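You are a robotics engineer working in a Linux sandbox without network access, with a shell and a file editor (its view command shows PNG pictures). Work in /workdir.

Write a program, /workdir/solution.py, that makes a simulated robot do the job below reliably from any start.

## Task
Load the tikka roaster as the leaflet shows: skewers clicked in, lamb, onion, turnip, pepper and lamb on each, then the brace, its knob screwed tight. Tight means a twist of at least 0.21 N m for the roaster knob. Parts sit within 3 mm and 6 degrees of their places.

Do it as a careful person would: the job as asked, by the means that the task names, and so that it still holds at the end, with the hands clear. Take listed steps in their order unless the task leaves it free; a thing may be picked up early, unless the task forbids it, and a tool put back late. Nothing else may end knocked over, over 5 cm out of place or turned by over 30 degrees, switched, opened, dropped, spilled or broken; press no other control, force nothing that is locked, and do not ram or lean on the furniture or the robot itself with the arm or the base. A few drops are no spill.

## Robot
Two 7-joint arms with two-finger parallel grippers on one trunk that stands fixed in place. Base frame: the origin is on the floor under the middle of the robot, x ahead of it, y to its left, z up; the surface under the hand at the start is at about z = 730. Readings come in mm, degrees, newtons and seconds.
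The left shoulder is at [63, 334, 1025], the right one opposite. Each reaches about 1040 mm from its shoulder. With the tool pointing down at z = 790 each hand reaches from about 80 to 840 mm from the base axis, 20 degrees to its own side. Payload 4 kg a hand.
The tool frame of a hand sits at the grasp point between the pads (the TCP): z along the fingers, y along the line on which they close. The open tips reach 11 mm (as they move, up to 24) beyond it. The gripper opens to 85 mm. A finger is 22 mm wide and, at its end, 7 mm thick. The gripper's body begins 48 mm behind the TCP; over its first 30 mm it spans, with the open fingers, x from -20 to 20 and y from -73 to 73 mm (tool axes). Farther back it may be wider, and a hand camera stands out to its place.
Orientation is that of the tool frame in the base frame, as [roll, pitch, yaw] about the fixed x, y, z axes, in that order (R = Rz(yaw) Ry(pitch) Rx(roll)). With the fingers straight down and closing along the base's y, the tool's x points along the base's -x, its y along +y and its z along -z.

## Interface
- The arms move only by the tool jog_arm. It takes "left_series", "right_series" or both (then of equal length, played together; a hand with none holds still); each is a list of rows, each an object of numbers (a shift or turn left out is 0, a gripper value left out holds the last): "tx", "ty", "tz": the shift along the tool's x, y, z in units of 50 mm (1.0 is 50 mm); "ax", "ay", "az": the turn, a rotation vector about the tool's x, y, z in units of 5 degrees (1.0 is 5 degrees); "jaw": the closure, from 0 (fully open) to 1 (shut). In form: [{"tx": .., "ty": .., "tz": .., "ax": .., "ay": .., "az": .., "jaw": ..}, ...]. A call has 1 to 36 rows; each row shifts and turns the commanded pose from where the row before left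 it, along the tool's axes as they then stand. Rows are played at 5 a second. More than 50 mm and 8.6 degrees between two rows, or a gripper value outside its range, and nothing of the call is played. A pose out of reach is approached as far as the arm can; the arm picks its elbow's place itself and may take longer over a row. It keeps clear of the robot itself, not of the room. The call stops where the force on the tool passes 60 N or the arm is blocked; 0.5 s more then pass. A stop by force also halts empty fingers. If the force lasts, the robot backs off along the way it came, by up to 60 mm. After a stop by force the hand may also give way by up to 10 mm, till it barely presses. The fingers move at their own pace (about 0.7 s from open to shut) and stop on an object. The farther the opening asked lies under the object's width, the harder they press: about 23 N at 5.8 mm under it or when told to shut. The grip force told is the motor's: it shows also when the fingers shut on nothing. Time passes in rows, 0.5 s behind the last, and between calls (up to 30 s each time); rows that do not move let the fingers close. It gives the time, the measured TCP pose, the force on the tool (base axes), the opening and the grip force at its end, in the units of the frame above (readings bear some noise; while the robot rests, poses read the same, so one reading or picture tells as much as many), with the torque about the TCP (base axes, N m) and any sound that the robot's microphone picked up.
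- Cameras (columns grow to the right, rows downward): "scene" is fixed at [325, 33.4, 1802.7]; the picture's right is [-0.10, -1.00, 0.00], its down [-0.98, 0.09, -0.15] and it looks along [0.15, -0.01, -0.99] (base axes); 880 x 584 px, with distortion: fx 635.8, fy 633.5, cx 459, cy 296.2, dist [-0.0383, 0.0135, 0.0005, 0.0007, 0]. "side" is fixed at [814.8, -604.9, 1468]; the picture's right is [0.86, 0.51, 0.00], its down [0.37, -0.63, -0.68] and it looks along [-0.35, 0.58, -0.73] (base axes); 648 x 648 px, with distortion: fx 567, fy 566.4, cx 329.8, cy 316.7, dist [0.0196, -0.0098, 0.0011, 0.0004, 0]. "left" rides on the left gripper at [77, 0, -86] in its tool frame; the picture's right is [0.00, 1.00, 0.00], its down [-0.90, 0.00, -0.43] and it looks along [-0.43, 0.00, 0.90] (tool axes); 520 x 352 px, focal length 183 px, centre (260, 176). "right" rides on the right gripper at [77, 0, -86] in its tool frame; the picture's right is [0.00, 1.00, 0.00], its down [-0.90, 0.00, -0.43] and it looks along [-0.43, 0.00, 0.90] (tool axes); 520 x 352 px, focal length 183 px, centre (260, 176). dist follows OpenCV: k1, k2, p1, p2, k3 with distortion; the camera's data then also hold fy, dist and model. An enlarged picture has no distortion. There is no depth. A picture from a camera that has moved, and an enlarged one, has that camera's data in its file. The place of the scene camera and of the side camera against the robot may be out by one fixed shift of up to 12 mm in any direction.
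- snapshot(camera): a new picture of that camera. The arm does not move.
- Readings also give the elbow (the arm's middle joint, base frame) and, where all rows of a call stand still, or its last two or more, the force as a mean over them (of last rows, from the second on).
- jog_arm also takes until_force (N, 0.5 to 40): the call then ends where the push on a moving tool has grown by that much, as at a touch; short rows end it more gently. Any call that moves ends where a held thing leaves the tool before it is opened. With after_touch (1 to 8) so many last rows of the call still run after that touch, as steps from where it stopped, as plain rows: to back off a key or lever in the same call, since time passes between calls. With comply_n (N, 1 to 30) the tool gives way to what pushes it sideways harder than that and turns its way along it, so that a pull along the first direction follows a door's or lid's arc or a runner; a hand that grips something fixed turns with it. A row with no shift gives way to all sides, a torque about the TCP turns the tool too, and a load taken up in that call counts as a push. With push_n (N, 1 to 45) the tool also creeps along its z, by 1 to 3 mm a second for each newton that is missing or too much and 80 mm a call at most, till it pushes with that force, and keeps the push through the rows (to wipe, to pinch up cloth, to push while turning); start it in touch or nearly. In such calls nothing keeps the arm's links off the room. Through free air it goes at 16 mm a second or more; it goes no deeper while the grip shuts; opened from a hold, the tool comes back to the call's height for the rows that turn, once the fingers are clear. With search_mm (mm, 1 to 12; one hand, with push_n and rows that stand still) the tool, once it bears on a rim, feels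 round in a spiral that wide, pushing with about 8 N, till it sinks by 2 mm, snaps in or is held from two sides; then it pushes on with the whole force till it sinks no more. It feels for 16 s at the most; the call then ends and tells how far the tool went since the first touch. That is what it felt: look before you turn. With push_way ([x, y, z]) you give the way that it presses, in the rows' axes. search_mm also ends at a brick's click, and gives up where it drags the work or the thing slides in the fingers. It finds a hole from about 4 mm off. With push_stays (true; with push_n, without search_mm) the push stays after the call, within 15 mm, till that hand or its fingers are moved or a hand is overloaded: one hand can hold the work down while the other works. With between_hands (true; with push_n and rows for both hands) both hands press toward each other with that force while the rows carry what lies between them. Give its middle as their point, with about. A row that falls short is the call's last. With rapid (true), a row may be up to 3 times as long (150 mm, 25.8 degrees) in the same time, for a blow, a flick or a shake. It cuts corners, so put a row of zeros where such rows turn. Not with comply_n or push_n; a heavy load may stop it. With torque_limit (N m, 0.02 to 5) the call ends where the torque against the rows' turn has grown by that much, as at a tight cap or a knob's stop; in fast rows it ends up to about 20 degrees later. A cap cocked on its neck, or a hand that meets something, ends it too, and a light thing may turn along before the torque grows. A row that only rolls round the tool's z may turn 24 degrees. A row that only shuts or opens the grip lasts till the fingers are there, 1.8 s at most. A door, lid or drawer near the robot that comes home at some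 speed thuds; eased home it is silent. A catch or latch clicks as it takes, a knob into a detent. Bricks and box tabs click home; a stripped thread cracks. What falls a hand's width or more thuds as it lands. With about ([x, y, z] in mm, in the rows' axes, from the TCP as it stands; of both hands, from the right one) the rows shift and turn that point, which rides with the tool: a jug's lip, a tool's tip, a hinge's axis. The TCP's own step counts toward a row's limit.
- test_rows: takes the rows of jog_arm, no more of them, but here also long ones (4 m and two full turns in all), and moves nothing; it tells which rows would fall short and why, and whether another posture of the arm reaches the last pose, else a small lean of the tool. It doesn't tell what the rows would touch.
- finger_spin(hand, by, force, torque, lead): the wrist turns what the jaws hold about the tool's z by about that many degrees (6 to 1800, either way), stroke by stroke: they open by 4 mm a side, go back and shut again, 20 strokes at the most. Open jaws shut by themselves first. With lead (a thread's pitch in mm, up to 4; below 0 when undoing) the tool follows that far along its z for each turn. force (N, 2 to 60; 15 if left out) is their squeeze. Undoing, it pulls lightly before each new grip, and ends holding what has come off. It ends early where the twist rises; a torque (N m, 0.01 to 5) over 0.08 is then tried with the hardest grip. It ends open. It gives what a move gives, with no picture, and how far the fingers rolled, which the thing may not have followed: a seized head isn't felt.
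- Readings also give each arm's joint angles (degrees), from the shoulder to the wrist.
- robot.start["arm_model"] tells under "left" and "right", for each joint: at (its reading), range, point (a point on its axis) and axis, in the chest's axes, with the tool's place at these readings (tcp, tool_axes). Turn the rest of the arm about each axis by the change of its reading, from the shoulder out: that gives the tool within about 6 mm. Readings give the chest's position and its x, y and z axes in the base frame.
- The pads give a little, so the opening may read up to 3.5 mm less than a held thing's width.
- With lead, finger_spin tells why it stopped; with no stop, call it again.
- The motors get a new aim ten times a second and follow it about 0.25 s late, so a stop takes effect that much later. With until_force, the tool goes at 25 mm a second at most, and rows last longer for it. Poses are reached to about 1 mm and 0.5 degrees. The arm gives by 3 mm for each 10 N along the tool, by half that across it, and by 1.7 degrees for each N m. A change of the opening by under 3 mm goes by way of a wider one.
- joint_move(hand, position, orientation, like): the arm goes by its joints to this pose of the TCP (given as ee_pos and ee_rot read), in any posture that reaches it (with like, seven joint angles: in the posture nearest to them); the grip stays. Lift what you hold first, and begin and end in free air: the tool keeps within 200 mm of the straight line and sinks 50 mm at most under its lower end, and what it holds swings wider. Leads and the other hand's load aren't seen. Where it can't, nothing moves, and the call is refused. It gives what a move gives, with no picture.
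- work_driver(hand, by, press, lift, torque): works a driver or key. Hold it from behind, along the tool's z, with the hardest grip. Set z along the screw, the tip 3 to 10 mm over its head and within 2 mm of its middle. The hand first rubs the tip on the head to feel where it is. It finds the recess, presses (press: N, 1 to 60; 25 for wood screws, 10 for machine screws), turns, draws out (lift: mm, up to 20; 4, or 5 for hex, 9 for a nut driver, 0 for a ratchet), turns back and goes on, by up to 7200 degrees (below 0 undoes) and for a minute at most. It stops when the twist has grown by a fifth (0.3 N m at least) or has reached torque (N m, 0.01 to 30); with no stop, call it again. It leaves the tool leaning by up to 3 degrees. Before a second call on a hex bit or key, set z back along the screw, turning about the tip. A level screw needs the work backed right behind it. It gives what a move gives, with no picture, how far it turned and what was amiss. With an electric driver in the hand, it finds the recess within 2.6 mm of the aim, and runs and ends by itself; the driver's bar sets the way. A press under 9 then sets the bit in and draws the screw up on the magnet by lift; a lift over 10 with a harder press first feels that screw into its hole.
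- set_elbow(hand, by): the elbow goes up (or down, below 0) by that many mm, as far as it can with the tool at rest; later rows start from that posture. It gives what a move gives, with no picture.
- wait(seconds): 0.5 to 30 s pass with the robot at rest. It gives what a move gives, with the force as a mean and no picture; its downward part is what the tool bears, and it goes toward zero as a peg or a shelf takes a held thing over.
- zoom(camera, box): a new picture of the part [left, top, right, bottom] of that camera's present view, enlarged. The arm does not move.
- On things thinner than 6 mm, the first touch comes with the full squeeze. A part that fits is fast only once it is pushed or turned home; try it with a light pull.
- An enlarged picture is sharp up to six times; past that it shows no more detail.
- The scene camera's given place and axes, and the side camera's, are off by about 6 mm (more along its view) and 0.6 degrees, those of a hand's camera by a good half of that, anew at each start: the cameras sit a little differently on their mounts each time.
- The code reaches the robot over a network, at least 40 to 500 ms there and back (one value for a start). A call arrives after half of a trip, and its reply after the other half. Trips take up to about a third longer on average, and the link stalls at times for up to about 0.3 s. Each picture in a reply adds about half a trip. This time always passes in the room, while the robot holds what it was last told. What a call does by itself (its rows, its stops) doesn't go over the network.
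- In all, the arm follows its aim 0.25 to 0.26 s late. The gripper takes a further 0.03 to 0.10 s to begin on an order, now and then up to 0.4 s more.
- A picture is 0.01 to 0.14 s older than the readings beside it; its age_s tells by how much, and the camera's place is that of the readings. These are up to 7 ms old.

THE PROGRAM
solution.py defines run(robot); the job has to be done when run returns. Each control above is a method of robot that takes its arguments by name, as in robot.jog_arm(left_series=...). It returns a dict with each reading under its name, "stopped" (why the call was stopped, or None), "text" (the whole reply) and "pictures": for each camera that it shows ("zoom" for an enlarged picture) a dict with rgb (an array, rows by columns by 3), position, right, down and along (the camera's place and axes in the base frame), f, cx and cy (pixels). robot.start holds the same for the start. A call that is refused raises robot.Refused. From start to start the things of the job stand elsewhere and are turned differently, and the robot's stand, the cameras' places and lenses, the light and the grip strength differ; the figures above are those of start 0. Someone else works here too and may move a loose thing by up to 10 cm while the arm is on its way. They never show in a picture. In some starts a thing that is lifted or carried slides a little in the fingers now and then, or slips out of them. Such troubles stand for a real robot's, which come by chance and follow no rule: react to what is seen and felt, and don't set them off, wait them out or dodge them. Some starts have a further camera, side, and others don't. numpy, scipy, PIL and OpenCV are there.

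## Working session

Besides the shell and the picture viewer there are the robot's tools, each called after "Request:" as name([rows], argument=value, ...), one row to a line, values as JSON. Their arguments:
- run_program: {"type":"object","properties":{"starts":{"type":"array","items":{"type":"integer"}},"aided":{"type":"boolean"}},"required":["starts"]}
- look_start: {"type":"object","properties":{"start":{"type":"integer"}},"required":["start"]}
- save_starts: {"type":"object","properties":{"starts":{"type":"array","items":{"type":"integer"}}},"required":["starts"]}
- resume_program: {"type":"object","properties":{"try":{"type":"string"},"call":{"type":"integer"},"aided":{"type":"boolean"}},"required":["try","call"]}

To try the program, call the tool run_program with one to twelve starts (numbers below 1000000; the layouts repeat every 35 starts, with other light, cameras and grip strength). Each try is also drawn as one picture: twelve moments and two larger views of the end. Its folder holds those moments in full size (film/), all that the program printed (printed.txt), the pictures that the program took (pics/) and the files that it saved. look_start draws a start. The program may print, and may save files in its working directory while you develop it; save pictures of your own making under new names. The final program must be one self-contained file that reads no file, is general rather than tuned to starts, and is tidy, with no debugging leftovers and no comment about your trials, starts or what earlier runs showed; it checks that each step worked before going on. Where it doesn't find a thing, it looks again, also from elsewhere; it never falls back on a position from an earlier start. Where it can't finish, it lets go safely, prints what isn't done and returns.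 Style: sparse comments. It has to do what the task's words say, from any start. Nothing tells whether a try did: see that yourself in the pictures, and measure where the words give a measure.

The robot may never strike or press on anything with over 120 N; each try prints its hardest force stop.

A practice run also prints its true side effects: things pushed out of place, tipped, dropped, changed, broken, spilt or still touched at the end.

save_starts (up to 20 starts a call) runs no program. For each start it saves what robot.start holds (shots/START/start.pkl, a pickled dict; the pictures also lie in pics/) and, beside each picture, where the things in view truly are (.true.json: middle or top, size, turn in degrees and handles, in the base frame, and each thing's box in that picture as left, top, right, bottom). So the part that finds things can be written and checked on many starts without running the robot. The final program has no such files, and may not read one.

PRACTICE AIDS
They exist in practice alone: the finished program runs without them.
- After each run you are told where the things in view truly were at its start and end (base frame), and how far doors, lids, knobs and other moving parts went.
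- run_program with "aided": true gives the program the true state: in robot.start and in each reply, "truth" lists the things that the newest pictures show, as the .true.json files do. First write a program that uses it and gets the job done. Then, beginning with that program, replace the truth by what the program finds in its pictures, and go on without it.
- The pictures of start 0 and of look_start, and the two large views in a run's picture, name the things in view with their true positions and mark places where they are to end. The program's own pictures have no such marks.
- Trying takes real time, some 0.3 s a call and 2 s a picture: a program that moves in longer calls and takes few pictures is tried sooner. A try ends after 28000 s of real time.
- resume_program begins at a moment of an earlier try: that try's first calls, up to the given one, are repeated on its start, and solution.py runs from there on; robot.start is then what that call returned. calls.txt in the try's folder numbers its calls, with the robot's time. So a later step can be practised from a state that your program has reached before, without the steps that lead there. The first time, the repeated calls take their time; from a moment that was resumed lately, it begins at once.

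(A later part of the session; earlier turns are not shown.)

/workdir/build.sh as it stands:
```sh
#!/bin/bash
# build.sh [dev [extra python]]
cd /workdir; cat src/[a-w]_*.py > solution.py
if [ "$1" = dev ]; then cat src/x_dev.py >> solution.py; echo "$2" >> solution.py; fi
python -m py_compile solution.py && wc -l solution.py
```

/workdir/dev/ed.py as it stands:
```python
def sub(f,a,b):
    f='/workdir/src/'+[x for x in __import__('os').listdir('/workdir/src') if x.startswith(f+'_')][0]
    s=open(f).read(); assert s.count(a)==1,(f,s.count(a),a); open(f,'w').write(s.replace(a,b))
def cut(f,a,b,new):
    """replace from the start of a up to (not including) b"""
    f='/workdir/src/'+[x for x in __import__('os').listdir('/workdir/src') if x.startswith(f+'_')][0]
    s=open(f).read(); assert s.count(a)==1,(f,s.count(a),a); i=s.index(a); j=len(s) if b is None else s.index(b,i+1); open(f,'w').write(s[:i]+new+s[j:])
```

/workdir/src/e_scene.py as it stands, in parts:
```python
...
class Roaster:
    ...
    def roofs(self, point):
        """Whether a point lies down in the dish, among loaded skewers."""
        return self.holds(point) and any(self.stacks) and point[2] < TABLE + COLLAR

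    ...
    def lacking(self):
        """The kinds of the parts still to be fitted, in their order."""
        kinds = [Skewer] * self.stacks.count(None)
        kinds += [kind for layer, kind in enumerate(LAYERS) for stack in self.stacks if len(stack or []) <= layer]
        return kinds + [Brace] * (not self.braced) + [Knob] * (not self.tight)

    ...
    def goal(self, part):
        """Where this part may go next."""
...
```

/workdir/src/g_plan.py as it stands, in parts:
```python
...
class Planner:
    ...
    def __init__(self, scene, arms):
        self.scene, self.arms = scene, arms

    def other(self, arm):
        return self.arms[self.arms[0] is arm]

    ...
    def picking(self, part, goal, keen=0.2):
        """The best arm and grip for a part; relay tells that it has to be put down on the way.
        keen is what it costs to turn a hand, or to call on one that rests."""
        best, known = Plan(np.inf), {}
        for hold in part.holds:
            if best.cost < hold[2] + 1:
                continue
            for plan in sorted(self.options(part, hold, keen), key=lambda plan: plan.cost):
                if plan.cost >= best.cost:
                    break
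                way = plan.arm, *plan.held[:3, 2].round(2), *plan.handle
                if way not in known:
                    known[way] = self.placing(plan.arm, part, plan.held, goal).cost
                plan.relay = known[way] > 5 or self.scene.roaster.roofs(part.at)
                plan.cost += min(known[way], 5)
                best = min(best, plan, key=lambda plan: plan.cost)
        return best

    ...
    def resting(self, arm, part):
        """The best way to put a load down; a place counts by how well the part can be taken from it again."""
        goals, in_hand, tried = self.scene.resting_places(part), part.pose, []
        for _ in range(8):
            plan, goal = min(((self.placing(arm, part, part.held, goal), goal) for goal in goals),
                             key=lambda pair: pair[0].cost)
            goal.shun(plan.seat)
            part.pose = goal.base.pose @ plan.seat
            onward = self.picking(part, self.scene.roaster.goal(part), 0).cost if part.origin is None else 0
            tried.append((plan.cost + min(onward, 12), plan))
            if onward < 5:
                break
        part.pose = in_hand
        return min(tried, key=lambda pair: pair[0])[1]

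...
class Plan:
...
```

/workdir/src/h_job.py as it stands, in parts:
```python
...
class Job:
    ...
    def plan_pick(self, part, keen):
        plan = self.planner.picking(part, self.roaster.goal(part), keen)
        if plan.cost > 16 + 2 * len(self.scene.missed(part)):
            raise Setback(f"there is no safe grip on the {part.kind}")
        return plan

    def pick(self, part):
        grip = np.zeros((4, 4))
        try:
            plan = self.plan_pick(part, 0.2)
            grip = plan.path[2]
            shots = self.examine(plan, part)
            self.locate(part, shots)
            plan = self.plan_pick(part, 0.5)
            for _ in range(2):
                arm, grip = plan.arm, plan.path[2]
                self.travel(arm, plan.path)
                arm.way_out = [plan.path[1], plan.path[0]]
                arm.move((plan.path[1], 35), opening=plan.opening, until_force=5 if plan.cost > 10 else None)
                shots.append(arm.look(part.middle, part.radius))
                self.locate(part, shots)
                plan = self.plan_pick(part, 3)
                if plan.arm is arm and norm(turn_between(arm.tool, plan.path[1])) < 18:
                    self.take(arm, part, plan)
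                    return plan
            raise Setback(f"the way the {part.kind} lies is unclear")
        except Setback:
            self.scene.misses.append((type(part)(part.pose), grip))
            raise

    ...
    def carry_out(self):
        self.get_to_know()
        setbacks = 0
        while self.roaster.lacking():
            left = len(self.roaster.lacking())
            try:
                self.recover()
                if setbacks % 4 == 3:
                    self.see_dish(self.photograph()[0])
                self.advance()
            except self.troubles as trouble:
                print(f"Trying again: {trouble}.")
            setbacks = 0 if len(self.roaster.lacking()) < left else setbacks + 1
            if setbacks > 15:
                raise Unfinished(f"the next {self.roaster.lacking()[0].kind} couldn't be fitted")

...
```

```bash
cd /workdir && cat src/d_parts.py
```

```text
# The parts: how each is found, measured and held

def distinct(parts):
    """The surest of the parts that were seen in each place."""
    kept = []
    for part in sorted(parts, key=lambda part: part.doubt):
        kept += [part] * (not any(part.beside(other) for other in kept))
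    return kept


BLIND, OWN, BESIDE = "not at all", "with its hand's camera", "with both cameras"


class Part:
    """Something to be fitted. Its z points up once it is in place.
    A hold is a handle, a turn of the hand and a cost; tilts and margins (of the opening) map to costs.
    In the fingers it may slide across z, sink along it or pivot. For each try at fitting it, views tells how
    that is looked at and nudges by how much the aim is shifted."""

    turns, handle, focus, floors, bumps = ALL_ROUND, np.zeros(3), np.zeros(3), [TABLE], np.zeros((0, 4))
    firm, thin, clearance, off_centre, leeway, vagueness = True, False, 1.5, 0, 12, 0
    slides, sinks, pivots, play, clear, views = [0], [0], [0], 1.5, 0.45, [OWN, BLIND, BESIDE]

    def __init__(self, pose, doubt=0.0):
        self.pose, self.doubt = pose, doubt
        self.gripped = self.held = self.origin = self.lay = None

    @property
    def holds(self):
        return [(self.handle, np.eye(3), 0)]

    @property
    def middle(self):
        return apply(self.pose, self.focus[None])[0]

    @property
    def at(self):
        return self.pose[:3, 3]

    @property
    def hulls(self):
        return box_corners(self.box[None])

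    def beside(self, other):
        return norm((self.middle - other.middle)[:2]) < 24

    def fit(self, shots, spread, reaches):
        """Moves the pose onto the pictures' edges; returns the share of the outline that lies on them."""
        def model(x, shot):
            pose = nudged(self.pose, x, self.handle)
            return placed(pose, self.outline(seen_from(pose, shot)))

        x, quality = fit_outline(shots, model, np.zeros(6), spread, reaches)
        self.pose = nudged(self.pose, x, self.handle)
        return quality

    def shows(self, shot):
        """Whether the picture shows the part at its pose."""
        return type(self)(self.pose).fit([shot], [1, 1, 1, 0.5, 0.5, 0.5], [2, 1.5]) > 0.35

    def best_of(self, shots, poses, slack):
        poses = poses.reshape(-1, 4, 4)
        scores = sum(edge_score([shot], self.outline(seen_from(self.pose, shot)), poses, slack) for shot in shots)
        self.pose = poses[scores.argmax()]

    def span(self, held):
        """The width between the fingers."""
        return self.width

    def shaken(self, tool, pivots, slides, sinks):
        """The poses of a held part that has moved so between the fingers."""
        closing = self.gripped[1, :3]
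        pivoted = frame(self.handle, rotation(np.outer(pivots, closing))) @ frame(-self.handle)
        return tool @ self.gripped @ pivoted @ frame(np.outer(slides, np.cross(closing, UP)) - np.outer(sinks, UP))

    def follow(self, tool, shots):
        """Finds how a part sits in the hand; only a clear picture counts, and only a slide by more than its play."""
        self.pose = start = tool @ self.gripped
        self.best_of(shots, self.shaken(tool, *np.meshgrid(self.pivots, self.slides, self.sinks)), 0.6)
        if self.fit(shots, self.looseness, [2, 1.5, 1.2]) > self.clear:
            self.held = inverse(tool) @ self.pose if norm((self.pose - start)[:3, 3]) > self.play else self.gripped
        self.pose = tool @ self.held


class Skewer(Part):
    kind, width, radius, handle = "skewer", 4.8, 90, 98 * UP
    tilts, margins = {4: 0.15, 12: 0, 20: 0.1, 30: 0.6, 65: 1.5}, {15: 0}
    views, leeway, nudges = [BLIND, BESIDE], 42, [0, 0, 0, 2, -2, 4, -4]
    box = np.array([[-10, -10, -26], [10, 10, ROD]])
    hulls = box_corners(np.array([[[-11, -11, -15], [11, 11, 1]], [[-3, -3, 0], [3, 3, ROD]]]))
    body = np.vstack([column(0 * UP, (ROD - 2.5) * UP, 2.5), balls(-7 * UP, 11)])

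    @staticmethod
    def rod(foot, top, eye):
        return np.vstack([flanks(foot, top - 13 * UP, [2.5], 14, eye),
                          flanks(top - 11 * UP, top - 2 * UP, [2.3, 1.0], 3, eye)])

    def outline(self, eye):
        return np.vstack([circle(-1 * UP, 10, 36), self.rod(8 * UP, ROD * UP, eye)])

    def side_outline(self, eye):
        return np.vstack([self.rod(8 * UP, ROD * UP, eye), turned([[10, -13.4, 0], [3, -28.4, -13.4]], eye)])

    def follow(self, tool, shots):
        """The fingers hide a skewer from their own camera, so only the last picture, from beside, is used."""
        def rate(x, slack):
            return edge_score(shots[-1:], model, self.shaken(tool, *x.T), slack, 0.08)

        model = self.side_outline(seen_from(tool @ self.held, shots[-1]))
        moves = np.array(list(product(np.arange(-45, 45, 0.8), range(-12, 13, 3), range(-24, 49, 2))))
        best = moves[rate(moves, 1.2).argmax()]
        best += climb(lambda x: rate(best + x, 0.5), [1, 2, 1.5])
        if rate(best, 0.5) > 0.66:
            self.held = inverse(tool) @ self.shaken(tool, *best)[0]
        self.pose = tool @ self.held

    @classmethod
    def search(cls, scene, shots, centre, reach):
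        """Grey collars with the stand's wood all round them."""
        def share(name, points):
            return np.nan_to_num(colour_share(name, shots, points)).mean()

        for stand in find_stands(shots, centre, reach):
            found = [cls(hole) for hole in stand @ frame(np.outer([-50, 0, 50], [0, 1, 0]) + 13.7 * UP)
                     if share("bare", grid(hole[:3, 3], 5, 1)) > 0.35
                     and share("wood", circle(hole[:3, 3] - 13.7 * UP, 18, 24)[:, :3]) > 0.55]
            if found:
                scene.stand = stand
                return found
        return []

    def locate(self, scene, shots):
        self.pose = frame(self.at)
        self.best_of(shots, shifted(self.pose, grid(np.zeros(3), 7, 1)), 1.5)
        self.best_of(shots, frame(self.at, rotation(grid(np.zeros(3), 5, 0.4).reshape(-1, 3))), 1.0)
        quality = self.fit(shots, [3, 3, 0.3, 1.5, 1.5, 0.01], [3, 2, 1.5, 1])
        self.origin = None if scene.roaster.holds(self.at) else self.pose
        return quality > 0.35 and self.shows(shots[-1])


def brace_plan():
    end, hole = SOCKETS[0], [1, 1, 1, -1, -1, -1, 1]
    arm = np.vstack([line([45, 6, 0], [17, 6, 0], 10), line([17, -6, 0], [45, -6, 0], 10), circle(end, 4, 10) * hole,
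                     np.delete(circle(end, 11, 24), range(10, 15), 0), circle(np.zeros(3), 16, 36)[3:10]])
    return np.vstack([circle(np.zeros(3), 4.5, 12) * hole] + [placed(frame(R=R @ spin(2, 180)), arm) for R in THIRDS])


class Brace(Part):
    kind, width, radius, handle, thin = "brace", 11.8, 75, np.array([-31.0, 0, -2]), True
    turns, tilts, margins = THIRDS, {0: 0.15, 12: 0, 24: 0.3, 40: 1}, {14: 0}
    slides, pivots, play, looseness = np.arange(-7, 8), np.arange(-16, 17, 2), 0.3, [2, 0.7, 1, 1, 3, 2]
    nudges = [0, 0, 0, 1.2, -1.2, 0, 2.5, -2.5]
    plan, box = brace_plan(), np.array([[-67, -67, -4], [67, 67, 0]])
    hulls = apply(frame(R=THIRDS)[:, None], box_corners(np.array([[[-68, -12, -4], [14, 12, 0]]])))[:, 0]
    body = np.vstack([column(-4 * UP, -1.1 * end - 4 * UP, 6) for end in SOCKETS])

    def outline(self, eye):
        return silhouette(self.plan, 4, eye)

    @classmethod
    def search(cls, scene, shots, centre, reach):
        points = grid(centre + 22.4 * UP, reach, 2)
        puck = spread_over(colour_share("wood", shots, points), disc(15))
        pose, score = match_flat(shots, cls.plan, points, np.arange(0, 120, 4), np.minimum(2 * puck, 0.5) - 0.5)[0]
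        return [cls(pose)] if score > 0.4 and scene.puck is None else []

    def locate(self, scene, shots):
        turned = self.pose @ frame(R=spin(2, np.arange(-6, 7, 3)))
        self.best_of(shots, shifted(turned[:, None, None], grid(np.zeros(3), 6, 1.5)), 1.5)
        quality = self.fit(shots, [4, 4, 2, 0.3, 0.3, 3], [3, 2, 1.5, 1])
        self.floors = [self.at[2] - 4 - self.clearance]
        return quality > 0.35 and self.shows(shots[-1])


class FallenSkewer(Skewer):
    """Its profile tells, along the axis, the half width that should show there and how much that counts."""

    thin, vagueness, focus, radius, views = True, 7, 55 * UP, 100, [BESIDE]
    margins, floors = {15: 0, 8: 0.7}, [TABLE, TABLE + DISH, BOARD]
    turns, tilts = spin(2, np.arange(0, 360, 10)), {-60: 2, -45: 1.5, 30: 0.6, 45: 0.3, 55: 0, 65: 0, 78: 0.5, 90: 1}
    holds = [(height * UP, np.eye(3), cost) for height, cost in ((45, 0), (30, 0.3), (70, 0.2), (95, 0.5), (115, 1))]
    profile = np.array([(z, 2.5, 1) for z in range(8, 122, 8)] + [(z, 1.5, 3 * np.sign(ROD - z)) for z in range(124, 146, 4)]
                       + [(z, 10, 1) for z in (-2, -5, -8, -11)] + [(z, 3, 4 * np.sign(z + 29)) for z in range(-39, -18, 4)])
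    outline = Skewer.side_outline

    @classmethod
    def likeness(cls, shots, poses):
        (z, half, weight), along = cls.profile.T, poses[..., None, :3, 2]
        values = np.array([ridge(shot, apply(poses, np.outer(z, UP)), along, half) for shot in shots])
        score = np.nansum(values, 0) / np.maximum(np.isfinite(values).sum(0), 1.3) @ weight / over(weight, 0).sum()
        height = poses[..., 2, 3] - TABLE
        return score * ((height > 5) & (height < 70) & (height + ROD * poses[..., 2, 2] > -8))

    @classmethod
    def search(cls, scene, shots, centre, reach):
        ends = bars_in_space(shots)
        ends = ends[(np.abs(ends.mean(1) - centre)[:, :2] < reach).all(1)]
        along = unit(ends[:, 1:] - ends[:, :1])
        seen = [ridge(shot, np.linspace(ends[:, 0], ends[:, 1], 5, axis=1), along, 2.5) for shot in shots]
        ends = ends[np.argsort(-np.nan_to_num(np.nanmean(seen, (0, 2))))[:80]]
        ends = np.r_[ends, ends[:, ::-1]]
        poses = aimed(ends.mean(1), ends[:, 1] - ends[:, 0])[:, None] @ frame(np.outer(np.arange(-130, 0, 4), UP))
        scores = cls.likeness(shots, poses)
        poses = poses[np.arange(len(poses)), scores.argmax(1)]
        found = [cls(aimed(at[:3], at[3:])) for at, _ in
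                 peaks(scores.max(1), np.c_[poses[:, :3, 3], poses[:, :3, 2]], 0.25, 15)[:8]]
        found = distinct(part for part in found if part.settle(showing(shots, part.middle, 2)))
        return [Skewer(part.pose, part.doubt) if lean(part.pose) < 7 else part
                for part in found if part.doubt < found[0].doubt + 0.3]

    def settle(self, shots, most_doubt=0.9):
        """Moves the pose onto the bar and then onto its edges; returns whether rod and collar show well enough."""
        def poses(x):
            return nudged(self.pose, x, self.focus)

        def rate(x, slack, part=slice(None)):
            sunk = over(TABLE + np.array([9, 0]), apply(poses(x), np.outer([-7, ROD], UP))[..., 2]).sum(-1)
            return np.mean([edge_score([shot], self.outline(seen_from(self.pose, shot))[part], poses(x), slack, 0.06)
                            for shot in shots], 0) - sunk / 80

        if len(shots) < 2:
            return False
        self.pose = poses(climb(lambda x: self.likeness(shots, poses(x)), [3, 3, 4, 3, 3, 0]))
        for slack in (1.0, 0.45):
            self.pose = poses(climb(lambda x: rate(x, slack), slack * np.array([2, 2, 4, 2, 2, 0])))
        light = np.nanmean([shot.colours(apply(self.pose, np.outer(range(8, 122, 4), UP))) for shot in shots])
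        self.doubt = 2.1 - 1.35 * rate(np.zeros(6), 0.45, slice(34, None)) - 0.8 * self.likeness(shots, self.pose)
        self.doubt += 0.5 * over(-0.5, light) + 0.15 * (7 < lean(self.pose) < 70)
        return self.doubt < most_doubt

    def locate(self, scene, shots):
        for shot in shots:
            scene.mask(shot)
        found = [part for part in self.search(scene, shots, self.middle, 100) if norm((part.middle - self.middle)[:2]) < 50]
        if self.settle(shots, 1.05 + 0.1 * (len(shots) > 2)):
            found.append(self)
        if found:
            self.pose = min(found, key=lambda part: part.doubt).pose
            self.bumps = surroundings(scene, shots, self)
        return bool(found)


class FallenBrace(Brace):
    vagueness, play, clear, pivots = 7, 0.5, 0.5, np.arange(-16, 16, 0.5)
    tilts, margins, floors = {-20: 1, **Brace.tilts, 55: 1.5}, {14: 0, 8: 0.7}, TABLE + np.arange(0, 25, 4.5)
    rises = np.array(list(product(range(-16, 33, 4), repeat=3)))

    @classmethod
    def match(cls, shot, shots, points, turns):
        """Matches the outline flat in one picture, then sets each arm at the height on which all pictures agree."""
        steel = np.vstack(-np.linspace(0.2, 0.8, 7)[:, None, None] * SOCKETS)
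        for pose, score in match_flat([shot], cls.plan, points, turns)[:2]:
            views = [view for view in shots if np.isfinite(view.colours(apply(pose, cls.plan[:, :3]))).mean() > 0.5]
            if score > 0.3 and len(views) > 1:
                part = cls(pose)
                ends = shot.on_level(shot.project(apply(pose, SOCKETS)), pose[2, 3] + cls.rises[..., None])
                part.best_of(views, rigid(SOCKETS, ends), 1.5)
                part.doubt = 1.5 * (1 - part.fit(views, [3] * 6, [3, 2, 1.5]))
                part.doubt += np.nanmean(colour_share("board", views, apply(part.pose, steel)))
                if part.doubt < 0.9 and part.at[2] > TABLE - 8:
                    yield part

    @classmethod
    def search(cls, scene, shots, centre, reach):
        found = []
        for shot, level in product(shots, (12, STUD)):
            points = grid(centre + level * UP, reach, 2)
            rows, columns = np.nonzero(np.isfinite(views_of([shot], points, 1.3)[0, ..., 0]))
            if len(rows) > 3000:
                found += cls.match(shot, shots, points[min(rows):max(rows), min(columns):max(columns)], range(0, 120, 4))
        return distinct(found)

    def locate(self, scene, shots):
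        turns = bearing(self.pose[:3, 0]) + np.arange(-14, 15, 1)
        found = [part for part in self.match(shots[-1], shots, grid(self.at, 100, 1.25), turns) if part.beside(self)]
        fits = [(part.fit(shots, [3] * 6, [3, 2, 1.5, 1]), part.pose) for part in [self, *found]]
        quality, self.pose = max(fits, key=lambda fit: fit[0])
        self.bumps = surroundings(scene, shots, self)
        return quality > 0.35 and self.shows(shots[-1])


class Knob(Part):
    """A fluted head on a hub; on a flat floor it stands on either end or on its rim, or leans on rim and hub."""

    kind, width, radius, handle, off_centre, vagueness = "knob", 31.4, 35, 3 * UP, 4.5, 2
    tilts = {0: 0, 12: 0, 25: 0.2, 40: 0.5, 52: 0.9, 65: 1.5, -52: 2.5, -125: 2, -135: 2, 145: 2.5, 90: 4, 180: 5}
    margins, nudges = {18: 0, 9: 0.5}, [0, 0, 0, 1.5, -1.5]
    slides, pivots, looseness = np.arange(-7, 7, 0.5), np.arange(-16, 17, 4), [2, 0.5, 2, 0.1, 3, 0.01]
    shape, box, body = [[15.2, -2, 10], [8.7, -10, -2]], np.array([[-12, -12, -8], [12, 12, 10]]), balls(0 * UP, 17)
    hulls = np.vstack([circle(z * UP, radius + 0.6, 24)[:, :3] for radius, *ends in shape for z in ends])[None]
    rests, earlier = [0, 38, 90, 180], []
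    lies = np.array([spin(2, heading) @ spin(1, tilt) for tilt in (*rests, 19, 55, 72, 108, 126, 144, 162)
                     for heading in np.arange(0, 360, (10 if tilt == 90 else 18) / max(np.sin(np.radians(tilt)), 0.05))])

    def outline(self, eye):
        bore = circle(-10 * UP, 4.3, 12, -1) * (1 if eye[2] < -0.4 * norm(eye) else np.nan)
        return np.vstack([turned(self.shape, eye), bore])

    @classmethod
    def search(cls, scene, shots, centre, reach):
        """Dark spots on the counter; failing those, spots in the dish with edges that run all ways."""
        points = grid(centre + 14 * UP, reach, 2)
        light = np.nanmean(views_of(shots, points, 1.3), (0, -1))
        light = np.where(np.isfinite(light), mean_over(light, disc(4), 0.1), np.nan)
        ring = [np.roll(light, at, (0, 1)) for at in circle(np.zeros(3), 14, 8)[:, :2].round().astype(int)]
        contrast = np.sort(np.nan_to_num(ring - light), 0)[3]
        dark = np.minimum(contrast, 1) * spread_over(colour_share("black", shots, points, 1.3), disc(7))
        dark[norm(points - scene.roaster.at, axis=-1) < 108] = 0

        dish, texture = grid(scene.roaster.at + 18 * UP, 100, 1), []
        for shot in shots:
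            edges = np.where(coloured("black", views_of([shot], dish, 1)[0]), flat_edges(shot, dish), np.nan)
            strength, *direction = (spread_over(part, disc(14)) for part in (np.abs(edges), edges.real, edges.imag))
            texture.append(np.where(np.isfinite(edges), strength - np.hypot(*direction), np.nan))
        texture = np.nansum(texture, 0) / np.maximum(np.isfinite(texture).sum(0), 2)
        texture[norm(dish - scene.roaster.at, axis=-1) > 86] = 0

        knobs = []
        for at, score in peaks(dark, points, 0.4, 40)[:3] + peaks(texture, dish, 0.3, 30)[:3]:
            knob, views = cls(frame(at)), showing(shots, at)
            if knob.locate(scene, views) and knob.doubt < (0.45 if len(views) < 2 else 0.6):
                knobs.append(knob)
            elif score > 0.8:
                knobs.append(cls(frame(at), 0.5))
            if knobs and score > 0.8:
                break
        return knobs

    def likeness(self, shots, poses, slack):
        """Rates poses that are turned alike by the silhouette and, where that faces the eye, by the dark bore."""
        scores = []
        for shot in shots:
            eye = seen_from(poses[len(poses) // 2], shot)
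            light = shot.colours(apply(poses, np.vstack([-10 * UP, circle(-10 * UP, 6.6, 8)[:, :3]]))).mean(-1)
            bore = np.nan_to_num(np.tanh((np.sort(light[:, 1:])[:, 1] - light[:, 0]) / 0.2) - 0.3)
            rim = edge_score([shot], turned(self.shape, eye), poses, slack)
            scores.append(rim + 0.3 * (eye[2] < -0.4 * norm(eye)) * bore)
        return np.mean(scores, 0)

    def locate(self, scene, shots):
        if not shots:
            return False
        in_dish = scene.roaster.holds(self.at)
        if in_dish:  # black on black: every view is needed
            for shot in shots:
                scene.mask(shot)
            self.earlier = shots = list(dict.fromkeys(self.earlier + shots))
        board = np.nanmean(colour_share("board", shots, circle(np.r_[self.at[:2], BOARD], 26, 36)[:, :3]))
        self.floors = [TABLE + DISH] if in_dish else [TABLE] * int(not board > 0.7) + [BOARD] * int(board > 0.3)
        spots = (grid(self.at * [1, 1, 0], 10, 2)[..., None, :] + np.outer(self.floors, UP)).reshape(-1, 3)
        found, propped = [], len(scene.missed(self)) % 2
        for R in self.lies:
            resting = lean(R).round() in self.rests
            if resting or propped:
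                poses = frame(spots - (self.hulls @ R[2]).min() * UP, R)
                poses = shifted(poses[self.likeness(shots, poses, 1.2).argmax()], grid(0 * UP, 1.5, 0.75).reshape(-1, 3))
                scores = self.likeness(shots, poses, 0.5) + 0.03 * resting + 0.02 * (lean(R) < 1)
                found.append((scores.max(), poses[scores.argmax()]))
        score, self.pose = max(found, key=lambda pair: pair[0])
        quality = self.fit(shots, [2, 2, 1] + [8 if propped or 30 < lean(self.pose) < 45 else 0.01] * 2 + [0.01], [2, 1.5])
        self.doubt = 1 - min(score, quality)
        return score > 0.55 and quality > 0.4 and (in_dish or self.shows(shots[-1]))

    def shows(self, shot):
        return np.nanmean(colour_share("black", [shot], grid(self.at, 7, 1))) > 0.7


class Piece(Part):
    """Food: a box with round corners and edges, pierced along z."""

    firm, radius, off_centre, margins = False, 45, 6, {16: 0, 8: 0.5}
    turns = np.array([spin(0, flip) @ spin(2, turn) for flip in (0, 180) for turn in range(0, 360, 90)])
    tilts = {-30: 1.8, -15: 1.2, 0: 0.3, 12: 0.1, 22: 0, 30: 0, 40: 0.2, 50: 0.5, 60: 0.8, 70: 1.1, 90: 1.5}
    holds = [(np.zeros(3), spin(2, skew), (skew != 0) * (1.5 + abs(skew) / 60)) for skew in (0, -15, 15, -30, 30, 45)]
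    holds.append((np.zeros(3), spin(0, 90), 1))
    slides, looseness = np.arange(-9, 9, 0.5), [1, 1, 0.5, 2, 2, 3]
    views, nudges = [OWN, BLIND, OWN], [0, 0, 2.5, -2.5]

    def __init__(self, pose, doubt=0.0):
        super().__init__(pose, doubt)
        half = np.array([self.width + 2, self.width + 2, self.height]) / 2
        self.box = np.array([-half, half])
        self.body = balls(grid(np.zeros(3), half[0] - half[2], half[0] - half[2]), half[2])

    @classmethod
    def search(cls, scene, shots, centre, reach):
        points = grid(centre + 14 * UP, reach, 2)
        share = colour_share(cls.kind, shots, points, 1.3)
        found = []
        for at, score in peaks(mean_over(share, disc(8)) - mean_over(share, disc(17, 13)), points, 0.3, 30):
            piece = cls(frame(at))
            miss = piece.measure(showing(shots, at))
            piece.pose[:3, 3], piece.doubt = at, 1 - score + miss / 4
            if piece.doubt < 1.4:
                piece.settle(scene, shots)
                found.append(piece)
        return found

    def own(self, view, away):
        return coloured(self.kind, view)

    def signs(self, shot):
        """The planes from the eye that graze the piece, as normals, and the ray to its hole if one shows."""
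        scale, uv = shot.scale(self.at), shot.project(self.at)
        cells = grid(np.zeros(3), 40, 0.5)[..., :2]
        view = sample(shot.log, uv + cells * scale)
        away = norm(cells, axis=-1)
        mask = (spread_over(self.own(view, away) & (away < 34), disc(5)) > 0.45).astype(np.uint8)
        labels = cv2.connectedComponents(mask)[1]
        votes = np.bincount(labels[(away < 15) & (mask > 0)], minlength=2)
        if votes.max() < 400:
            return np.zeros((0, 3)), None
        hull = cv2.convexHull(np.argwhere(np.isin(labels, np.flatnonzero(votes > 150)))[:, ::-1].astype(np.int32))
        corners = hull[:, 0, ::-1]
        outward = spin(2, np.arange(0, 360, 12))[:, :2, 0]
        extreme = corners[(corners @ outward.T).argmax(0)]
        at = uv + (cells[tuple(extreme.T)] + 0.25 * outward) * scale
        clear = np.isfinite(sample(shot.log, at + 2.5 * scale * outward)[:, 0])
        normals = unit(np.cross(shot.rays(at + outward[:, ::-1] * [-1, 1]), shot.rays(at)))

        inside = cv2.fillConvexPoly(np.zeros(mask.shape, np.uint8), hull, 1)
        light = np.where(inside, view[..., 1 if self.kind == "pepper" else 0], np.nan)
        dark = mean_over(light, disc(15, 10), 0.1) - spread_over(light, disc(6))
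        dark[spread_over(inside, disc(13)) < 0.93] = 0
        peak = np.unravel_index(dark.argmax(), dark.shape)
        return normals[clear], shot.rays(uv + cells[peak] * scale) if dark[peak] > 0.25 else None

    def extent(self, directions):
        """How far the piece reaches in these directions of its own frame."""
        half_width, half_height, corners = self.shape
        across = half_width * norm(directions[..., :2], corners, axis=-1)
        return (across ** 1.25 + np.abs(half_height * directions[..., 2]) ** 1.25) ** 0.8

    def span(self, held):
        return self.width + 2 * (self.extent(held[..., 1, :3]) - self.shape[0])

    def outline(self, eye):
        toward = unit(eye)
        around = rotation(np.outer(np.linspace(0, 360, 49), toward)) @ unit(np.cross(toward, [0.3, 1, 0]))
        normals = unit(around + np.outer(self.extent(around), toward) / norm(eye))[:, None]
        rim = (self.extent(normals + 0.02 * np.eye(3)) - self.extent(normals - 0.02 * np.eye(3))) / 0.04
        length = np.r_[0, np.cumsum(norm(np.cross(np.diff(rim, axis=0), toward), axis=1))]
        rim = np.transpose([np.interp(np.linspace(0, length[-1], 49), length, values) for values in rim.T])
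        edge = outline((rim[1:] + rim[:-1]) / 2, unit(np.diff(rim, axis=0)))
        return np.vstack([edge, circle((self.height / 2 - 2.5) * UP, 3.6, 12)])

    def measure(self, shots):
        """Fits the pose to the outlines and the hole; returns how far the outlines miss it, in mm."""
        signs = [(shot.eye, *self.signs(shot)) for shot in shots]
        signs = [sign for sign in signs if len(sign[1]) >= 12]
        if not signs:
            return np.inf
        normals = np.vstack([planes for _, planes, _ in signs])
        offsets = np.concatenate([planes @ eye for eye, planes, _ in signs])

        def misses(R, centre):
            found = [centre @ normals.T + self.extent(normals @ R) - offsets]
            for eye, _, hole in signs:
                facing = (R[..., 2] * unit(eye - centre)).sum(-1, keepdims=True)
                if hole is None:
                    found += [6 * over(np.abs(facing), 0.5)] * 2
                else:
                    mouth = np.sign(facing) * np.clip((np.sqrt(over(1, facing ** 2)) - 0.08) / 0.22, 0, 1)
                    found += [np.cross(hole, centre + mouth * (self.height / 2 - 2) * R[..., 2] - eye)] * 2
            return np.concatenate(found, -1)

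        turns = np.concatenate([spin(2, heading) @ spin(1, tilt) @ spin(2, np.arange(0, 90, 10) - heading)
                                for tilt in range(0, 91, 15) for heading in range(0, 360, 15)])
        weak, usual = np.diag([0.01, 0.01, 0.3]), np.r_[self.at[:2], TABLE + 14]
        centres = (offsets - self.extent(normals @ turns)) @ normals + usual @ weak
        centres = centres @ inverse(normals.T @ normals + weak)
        best = np.log1p(misses(turns, centres) ** 2).sum(-1).argmin()
        fit = least_squares(lambda x: np.r_[misses(rotation(x[3:]) @ turns[best], x[:3]), (x[:3] - usual) / [40, 40, 14]],
                            np.r_[centres[best], 0, 0, 0], loss="cauchy", f_scale=0.8, x_scale=[1, 1, 1, 4, 4, 4])
        R = rotation(fit.x[3:]) @ turns[best]
        self.pose = frame(fit.x[:3], R if R[2, 2] > 0 else R @ spin(0, 180))
        return np.percentile(np.abs(fit.fun[:len(normals)]), 75)

    def settle(self, scene, shots):
        """Sets the piece square on what it lies on, unless it leans on something."""
        foot = np.r_[self.at[:2], BOARD - 4]
        ring = np.vstack([circle(foot, radius, 48)[:, :3] for radius in (29, 34)])
        other = max(1 - np.nanmean(colour_share(self.kind, shots, ring)), 0.1)
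        bare, board = (np.nanmean(colour_share(name, shots, ring)) / other for name in ("bare", "board"))
        even = max(bare, board) > 0.95
        nearest = np.abs(self.pose[2, :3]).argmax()
        upward = self.pose[:3, nearest] * np.sign(self.pose[2, nearest])
        askew = np.degrees(np.arccos(min(upward[2], 1)))
        level = self.at[2] - (self.height if nearest == 2 else self.width + 1) / 2
        floor = BOARD if (board > bare if even else level > BOARD - 4 and board > 0.15) else TABLE
        self.floors = [TABLE, BOARD]
        if scene.roaster.holds(self.at):
            floor, even, self.floors = TABLE + DISH, False, [TABLE + DISH]
        if even or askew < 17 and abs(level - floor) < 4.5 or askew < 25 and floor == BOARD and level > BOARD - 0.5:
            R = rotation(askew * unit(np.cross(upward, UP))) @ self.pose[:3, :3]
            self.pose = frame(self.at + (floor - level) * UP, R)
            self.floors = [other for other in self.floors if other >= floor]

    def shows(self, shot):
        ring = np.vstack([circle((self.height / 2 - 1) * UP, radius, 24)[:, :3] for radius in (13, 15)])
        return np.nanmean(colour_share(self.kind, [shot], apply(self.pose, ring))) > 0.45

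    def locate(self, scene, shots):
        seen = self.at
        for shot in shots:
            scene.mask(shot)
        if len(self.signs(shots[-1])[0]) < 12 or self.measure(shots) > 1.5 or norm(self.at - seen) > 30:
            return False
        self.settle(scene, shots)
        self.bumps = surroundings(scene, shots, self)
        return True


class Lamb(Piece):
    kind, width, height, shape, pinch = "lamb", 33.0, 26.0, (16.8, 13.4, 1.49), 4.5

    def own(self, view, away):
        """Its sheen can have the red board's colour, which counts only where no board is near."""
        if coloured("board", view)[away > 28].mean() > 0.02:
            return coloured("lamb", view)
        return view[..., 0] - view[..., 1] > 0.32


class Onion(Piece):
    kind, width, height, shape, pinch = "onion", 34.0, 16.0, (17.4, 8.3, 1.27), 2.9


class Turnip(Piece):
    kind, width, height, shape, pinch = "turnip", 30.3, 21.0, (15.6, 10.8, 1.22), 3.0


class Pepper(Piece):
    kind, width, height, shape, pinch = "pepper", 35.0, 15.0, (17.7, 7.8, 1.33), 3.8


FOODS = [Lamb, Onion, Turnip, Pepper]
LAYERS = [*FOODS, Lamb]
FALLEN = {Skewer: FallenSkewer, Brace: FallenBrace}


def surroundings(scene, shots, part):
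    """Balls for the boards and for whatever else stands round a part, from their colours."""
    points = grid(np.r_[part.middle[:2], BOARD - 3], part.radius + 45, 2)
    bare, board = (colour_share(name, shots, points) for name in ("bare", "board"))
    food = spread_over(sum(colour_share(kind.kind, shots, points) for kind in FOODS) > 0.6, disc(5)) > 0.6
    free = (spread_over(food, disc(4)) > 0.02) | np.isnan(bare)
    core = (spread_over((board > 0) | free, disc(7)) > 0.93) & (spread_over(board > 0, disc(7)) > 0.3)
    flat = spread_over(core, disc(8)) > 0.01
    other = spread_over((bare == 0) & ~flat & ~free, disc(1.5)) > 0.85
    near = (norm(points - part.middle, axis=-1) < part.radius + 30) & (norm(points - scene.roaster.at, axis=-1) > 104)
    near &= (np.indices(flat.shape) % 2 == 0).all(0)
    return np.vstack([balls(points[near & flat & (board > 0.6)], 3)]
                     + [balls(points[near & other] + height * UP, 3) for height in (3, 15, 27)])
```

```bash
cd /workdir/dev && cat > e31.py <<'EOF'
from ed import *
sub('g','''        self.scene, self.arms = scene, arms

''','''        self.scene, self.arms = scene, arms
        self.detour = 5  # the cost of putting a part down to take it anew

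''')
sub('g','''        best, known = Plan(np.inf), {}
''','''        best, known = Plan(np.inf, risk=np.inf, relay=True), {}
''')
sub('g','''                plan.relay = known[way] > 5 or self.scene.roaster.roofs(part.at)
                plan.cost += min(known[way], 5)
''','''                plan.relay = known[way] > self.detour or self.scene.roaster.roofs(part.at)
                plan.risk, plan.cost = plan.cost + min(known[way], 5), plan.cost + min(known[way], self.detour)
''')
sub('g','''            onward = self.picking(part, self.scene.roaster.goal(part), 0).cost if part.origin is None else 0
            tried.append((plan.cost + min(onward, 12), plan))
            if onward < 5:
                break
''','''            onward = self.picking(part, self.scene.roaster.goal(part), 0)
            tried.append((plan.cost + min(onward.cost + 4 * onward.relay, 14), plan))
            if part.origin is not None or onward.cost < 8 and not onward.relay:
                break
''')
sub('h','''        if plan.cost > 16 + 2 * len''','''        if plan.risk > 16 + 2 * len''')
sub('h','''until_force=5 if plan.cost > 10 else None''','''until_force=5 if plan.risk > 10 else None''')
sub('h','''            left = len(self.roaster.lacking())
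            try:
''','''            left, self.planner.detour = len(self.roaster.lacking()), min(5 + 1.5 * setbacks, 11)
            try:
''')
EOF
python e31.py && cd .. && awk 'length>125' src/[a-h]_*.py; ./build.sh dev "LIMIT=1900; DROPS.update(skewer=1); ONLY.append(Skewer)"; cp -r src dev/src_031
```

```text
2495 solution.py
```

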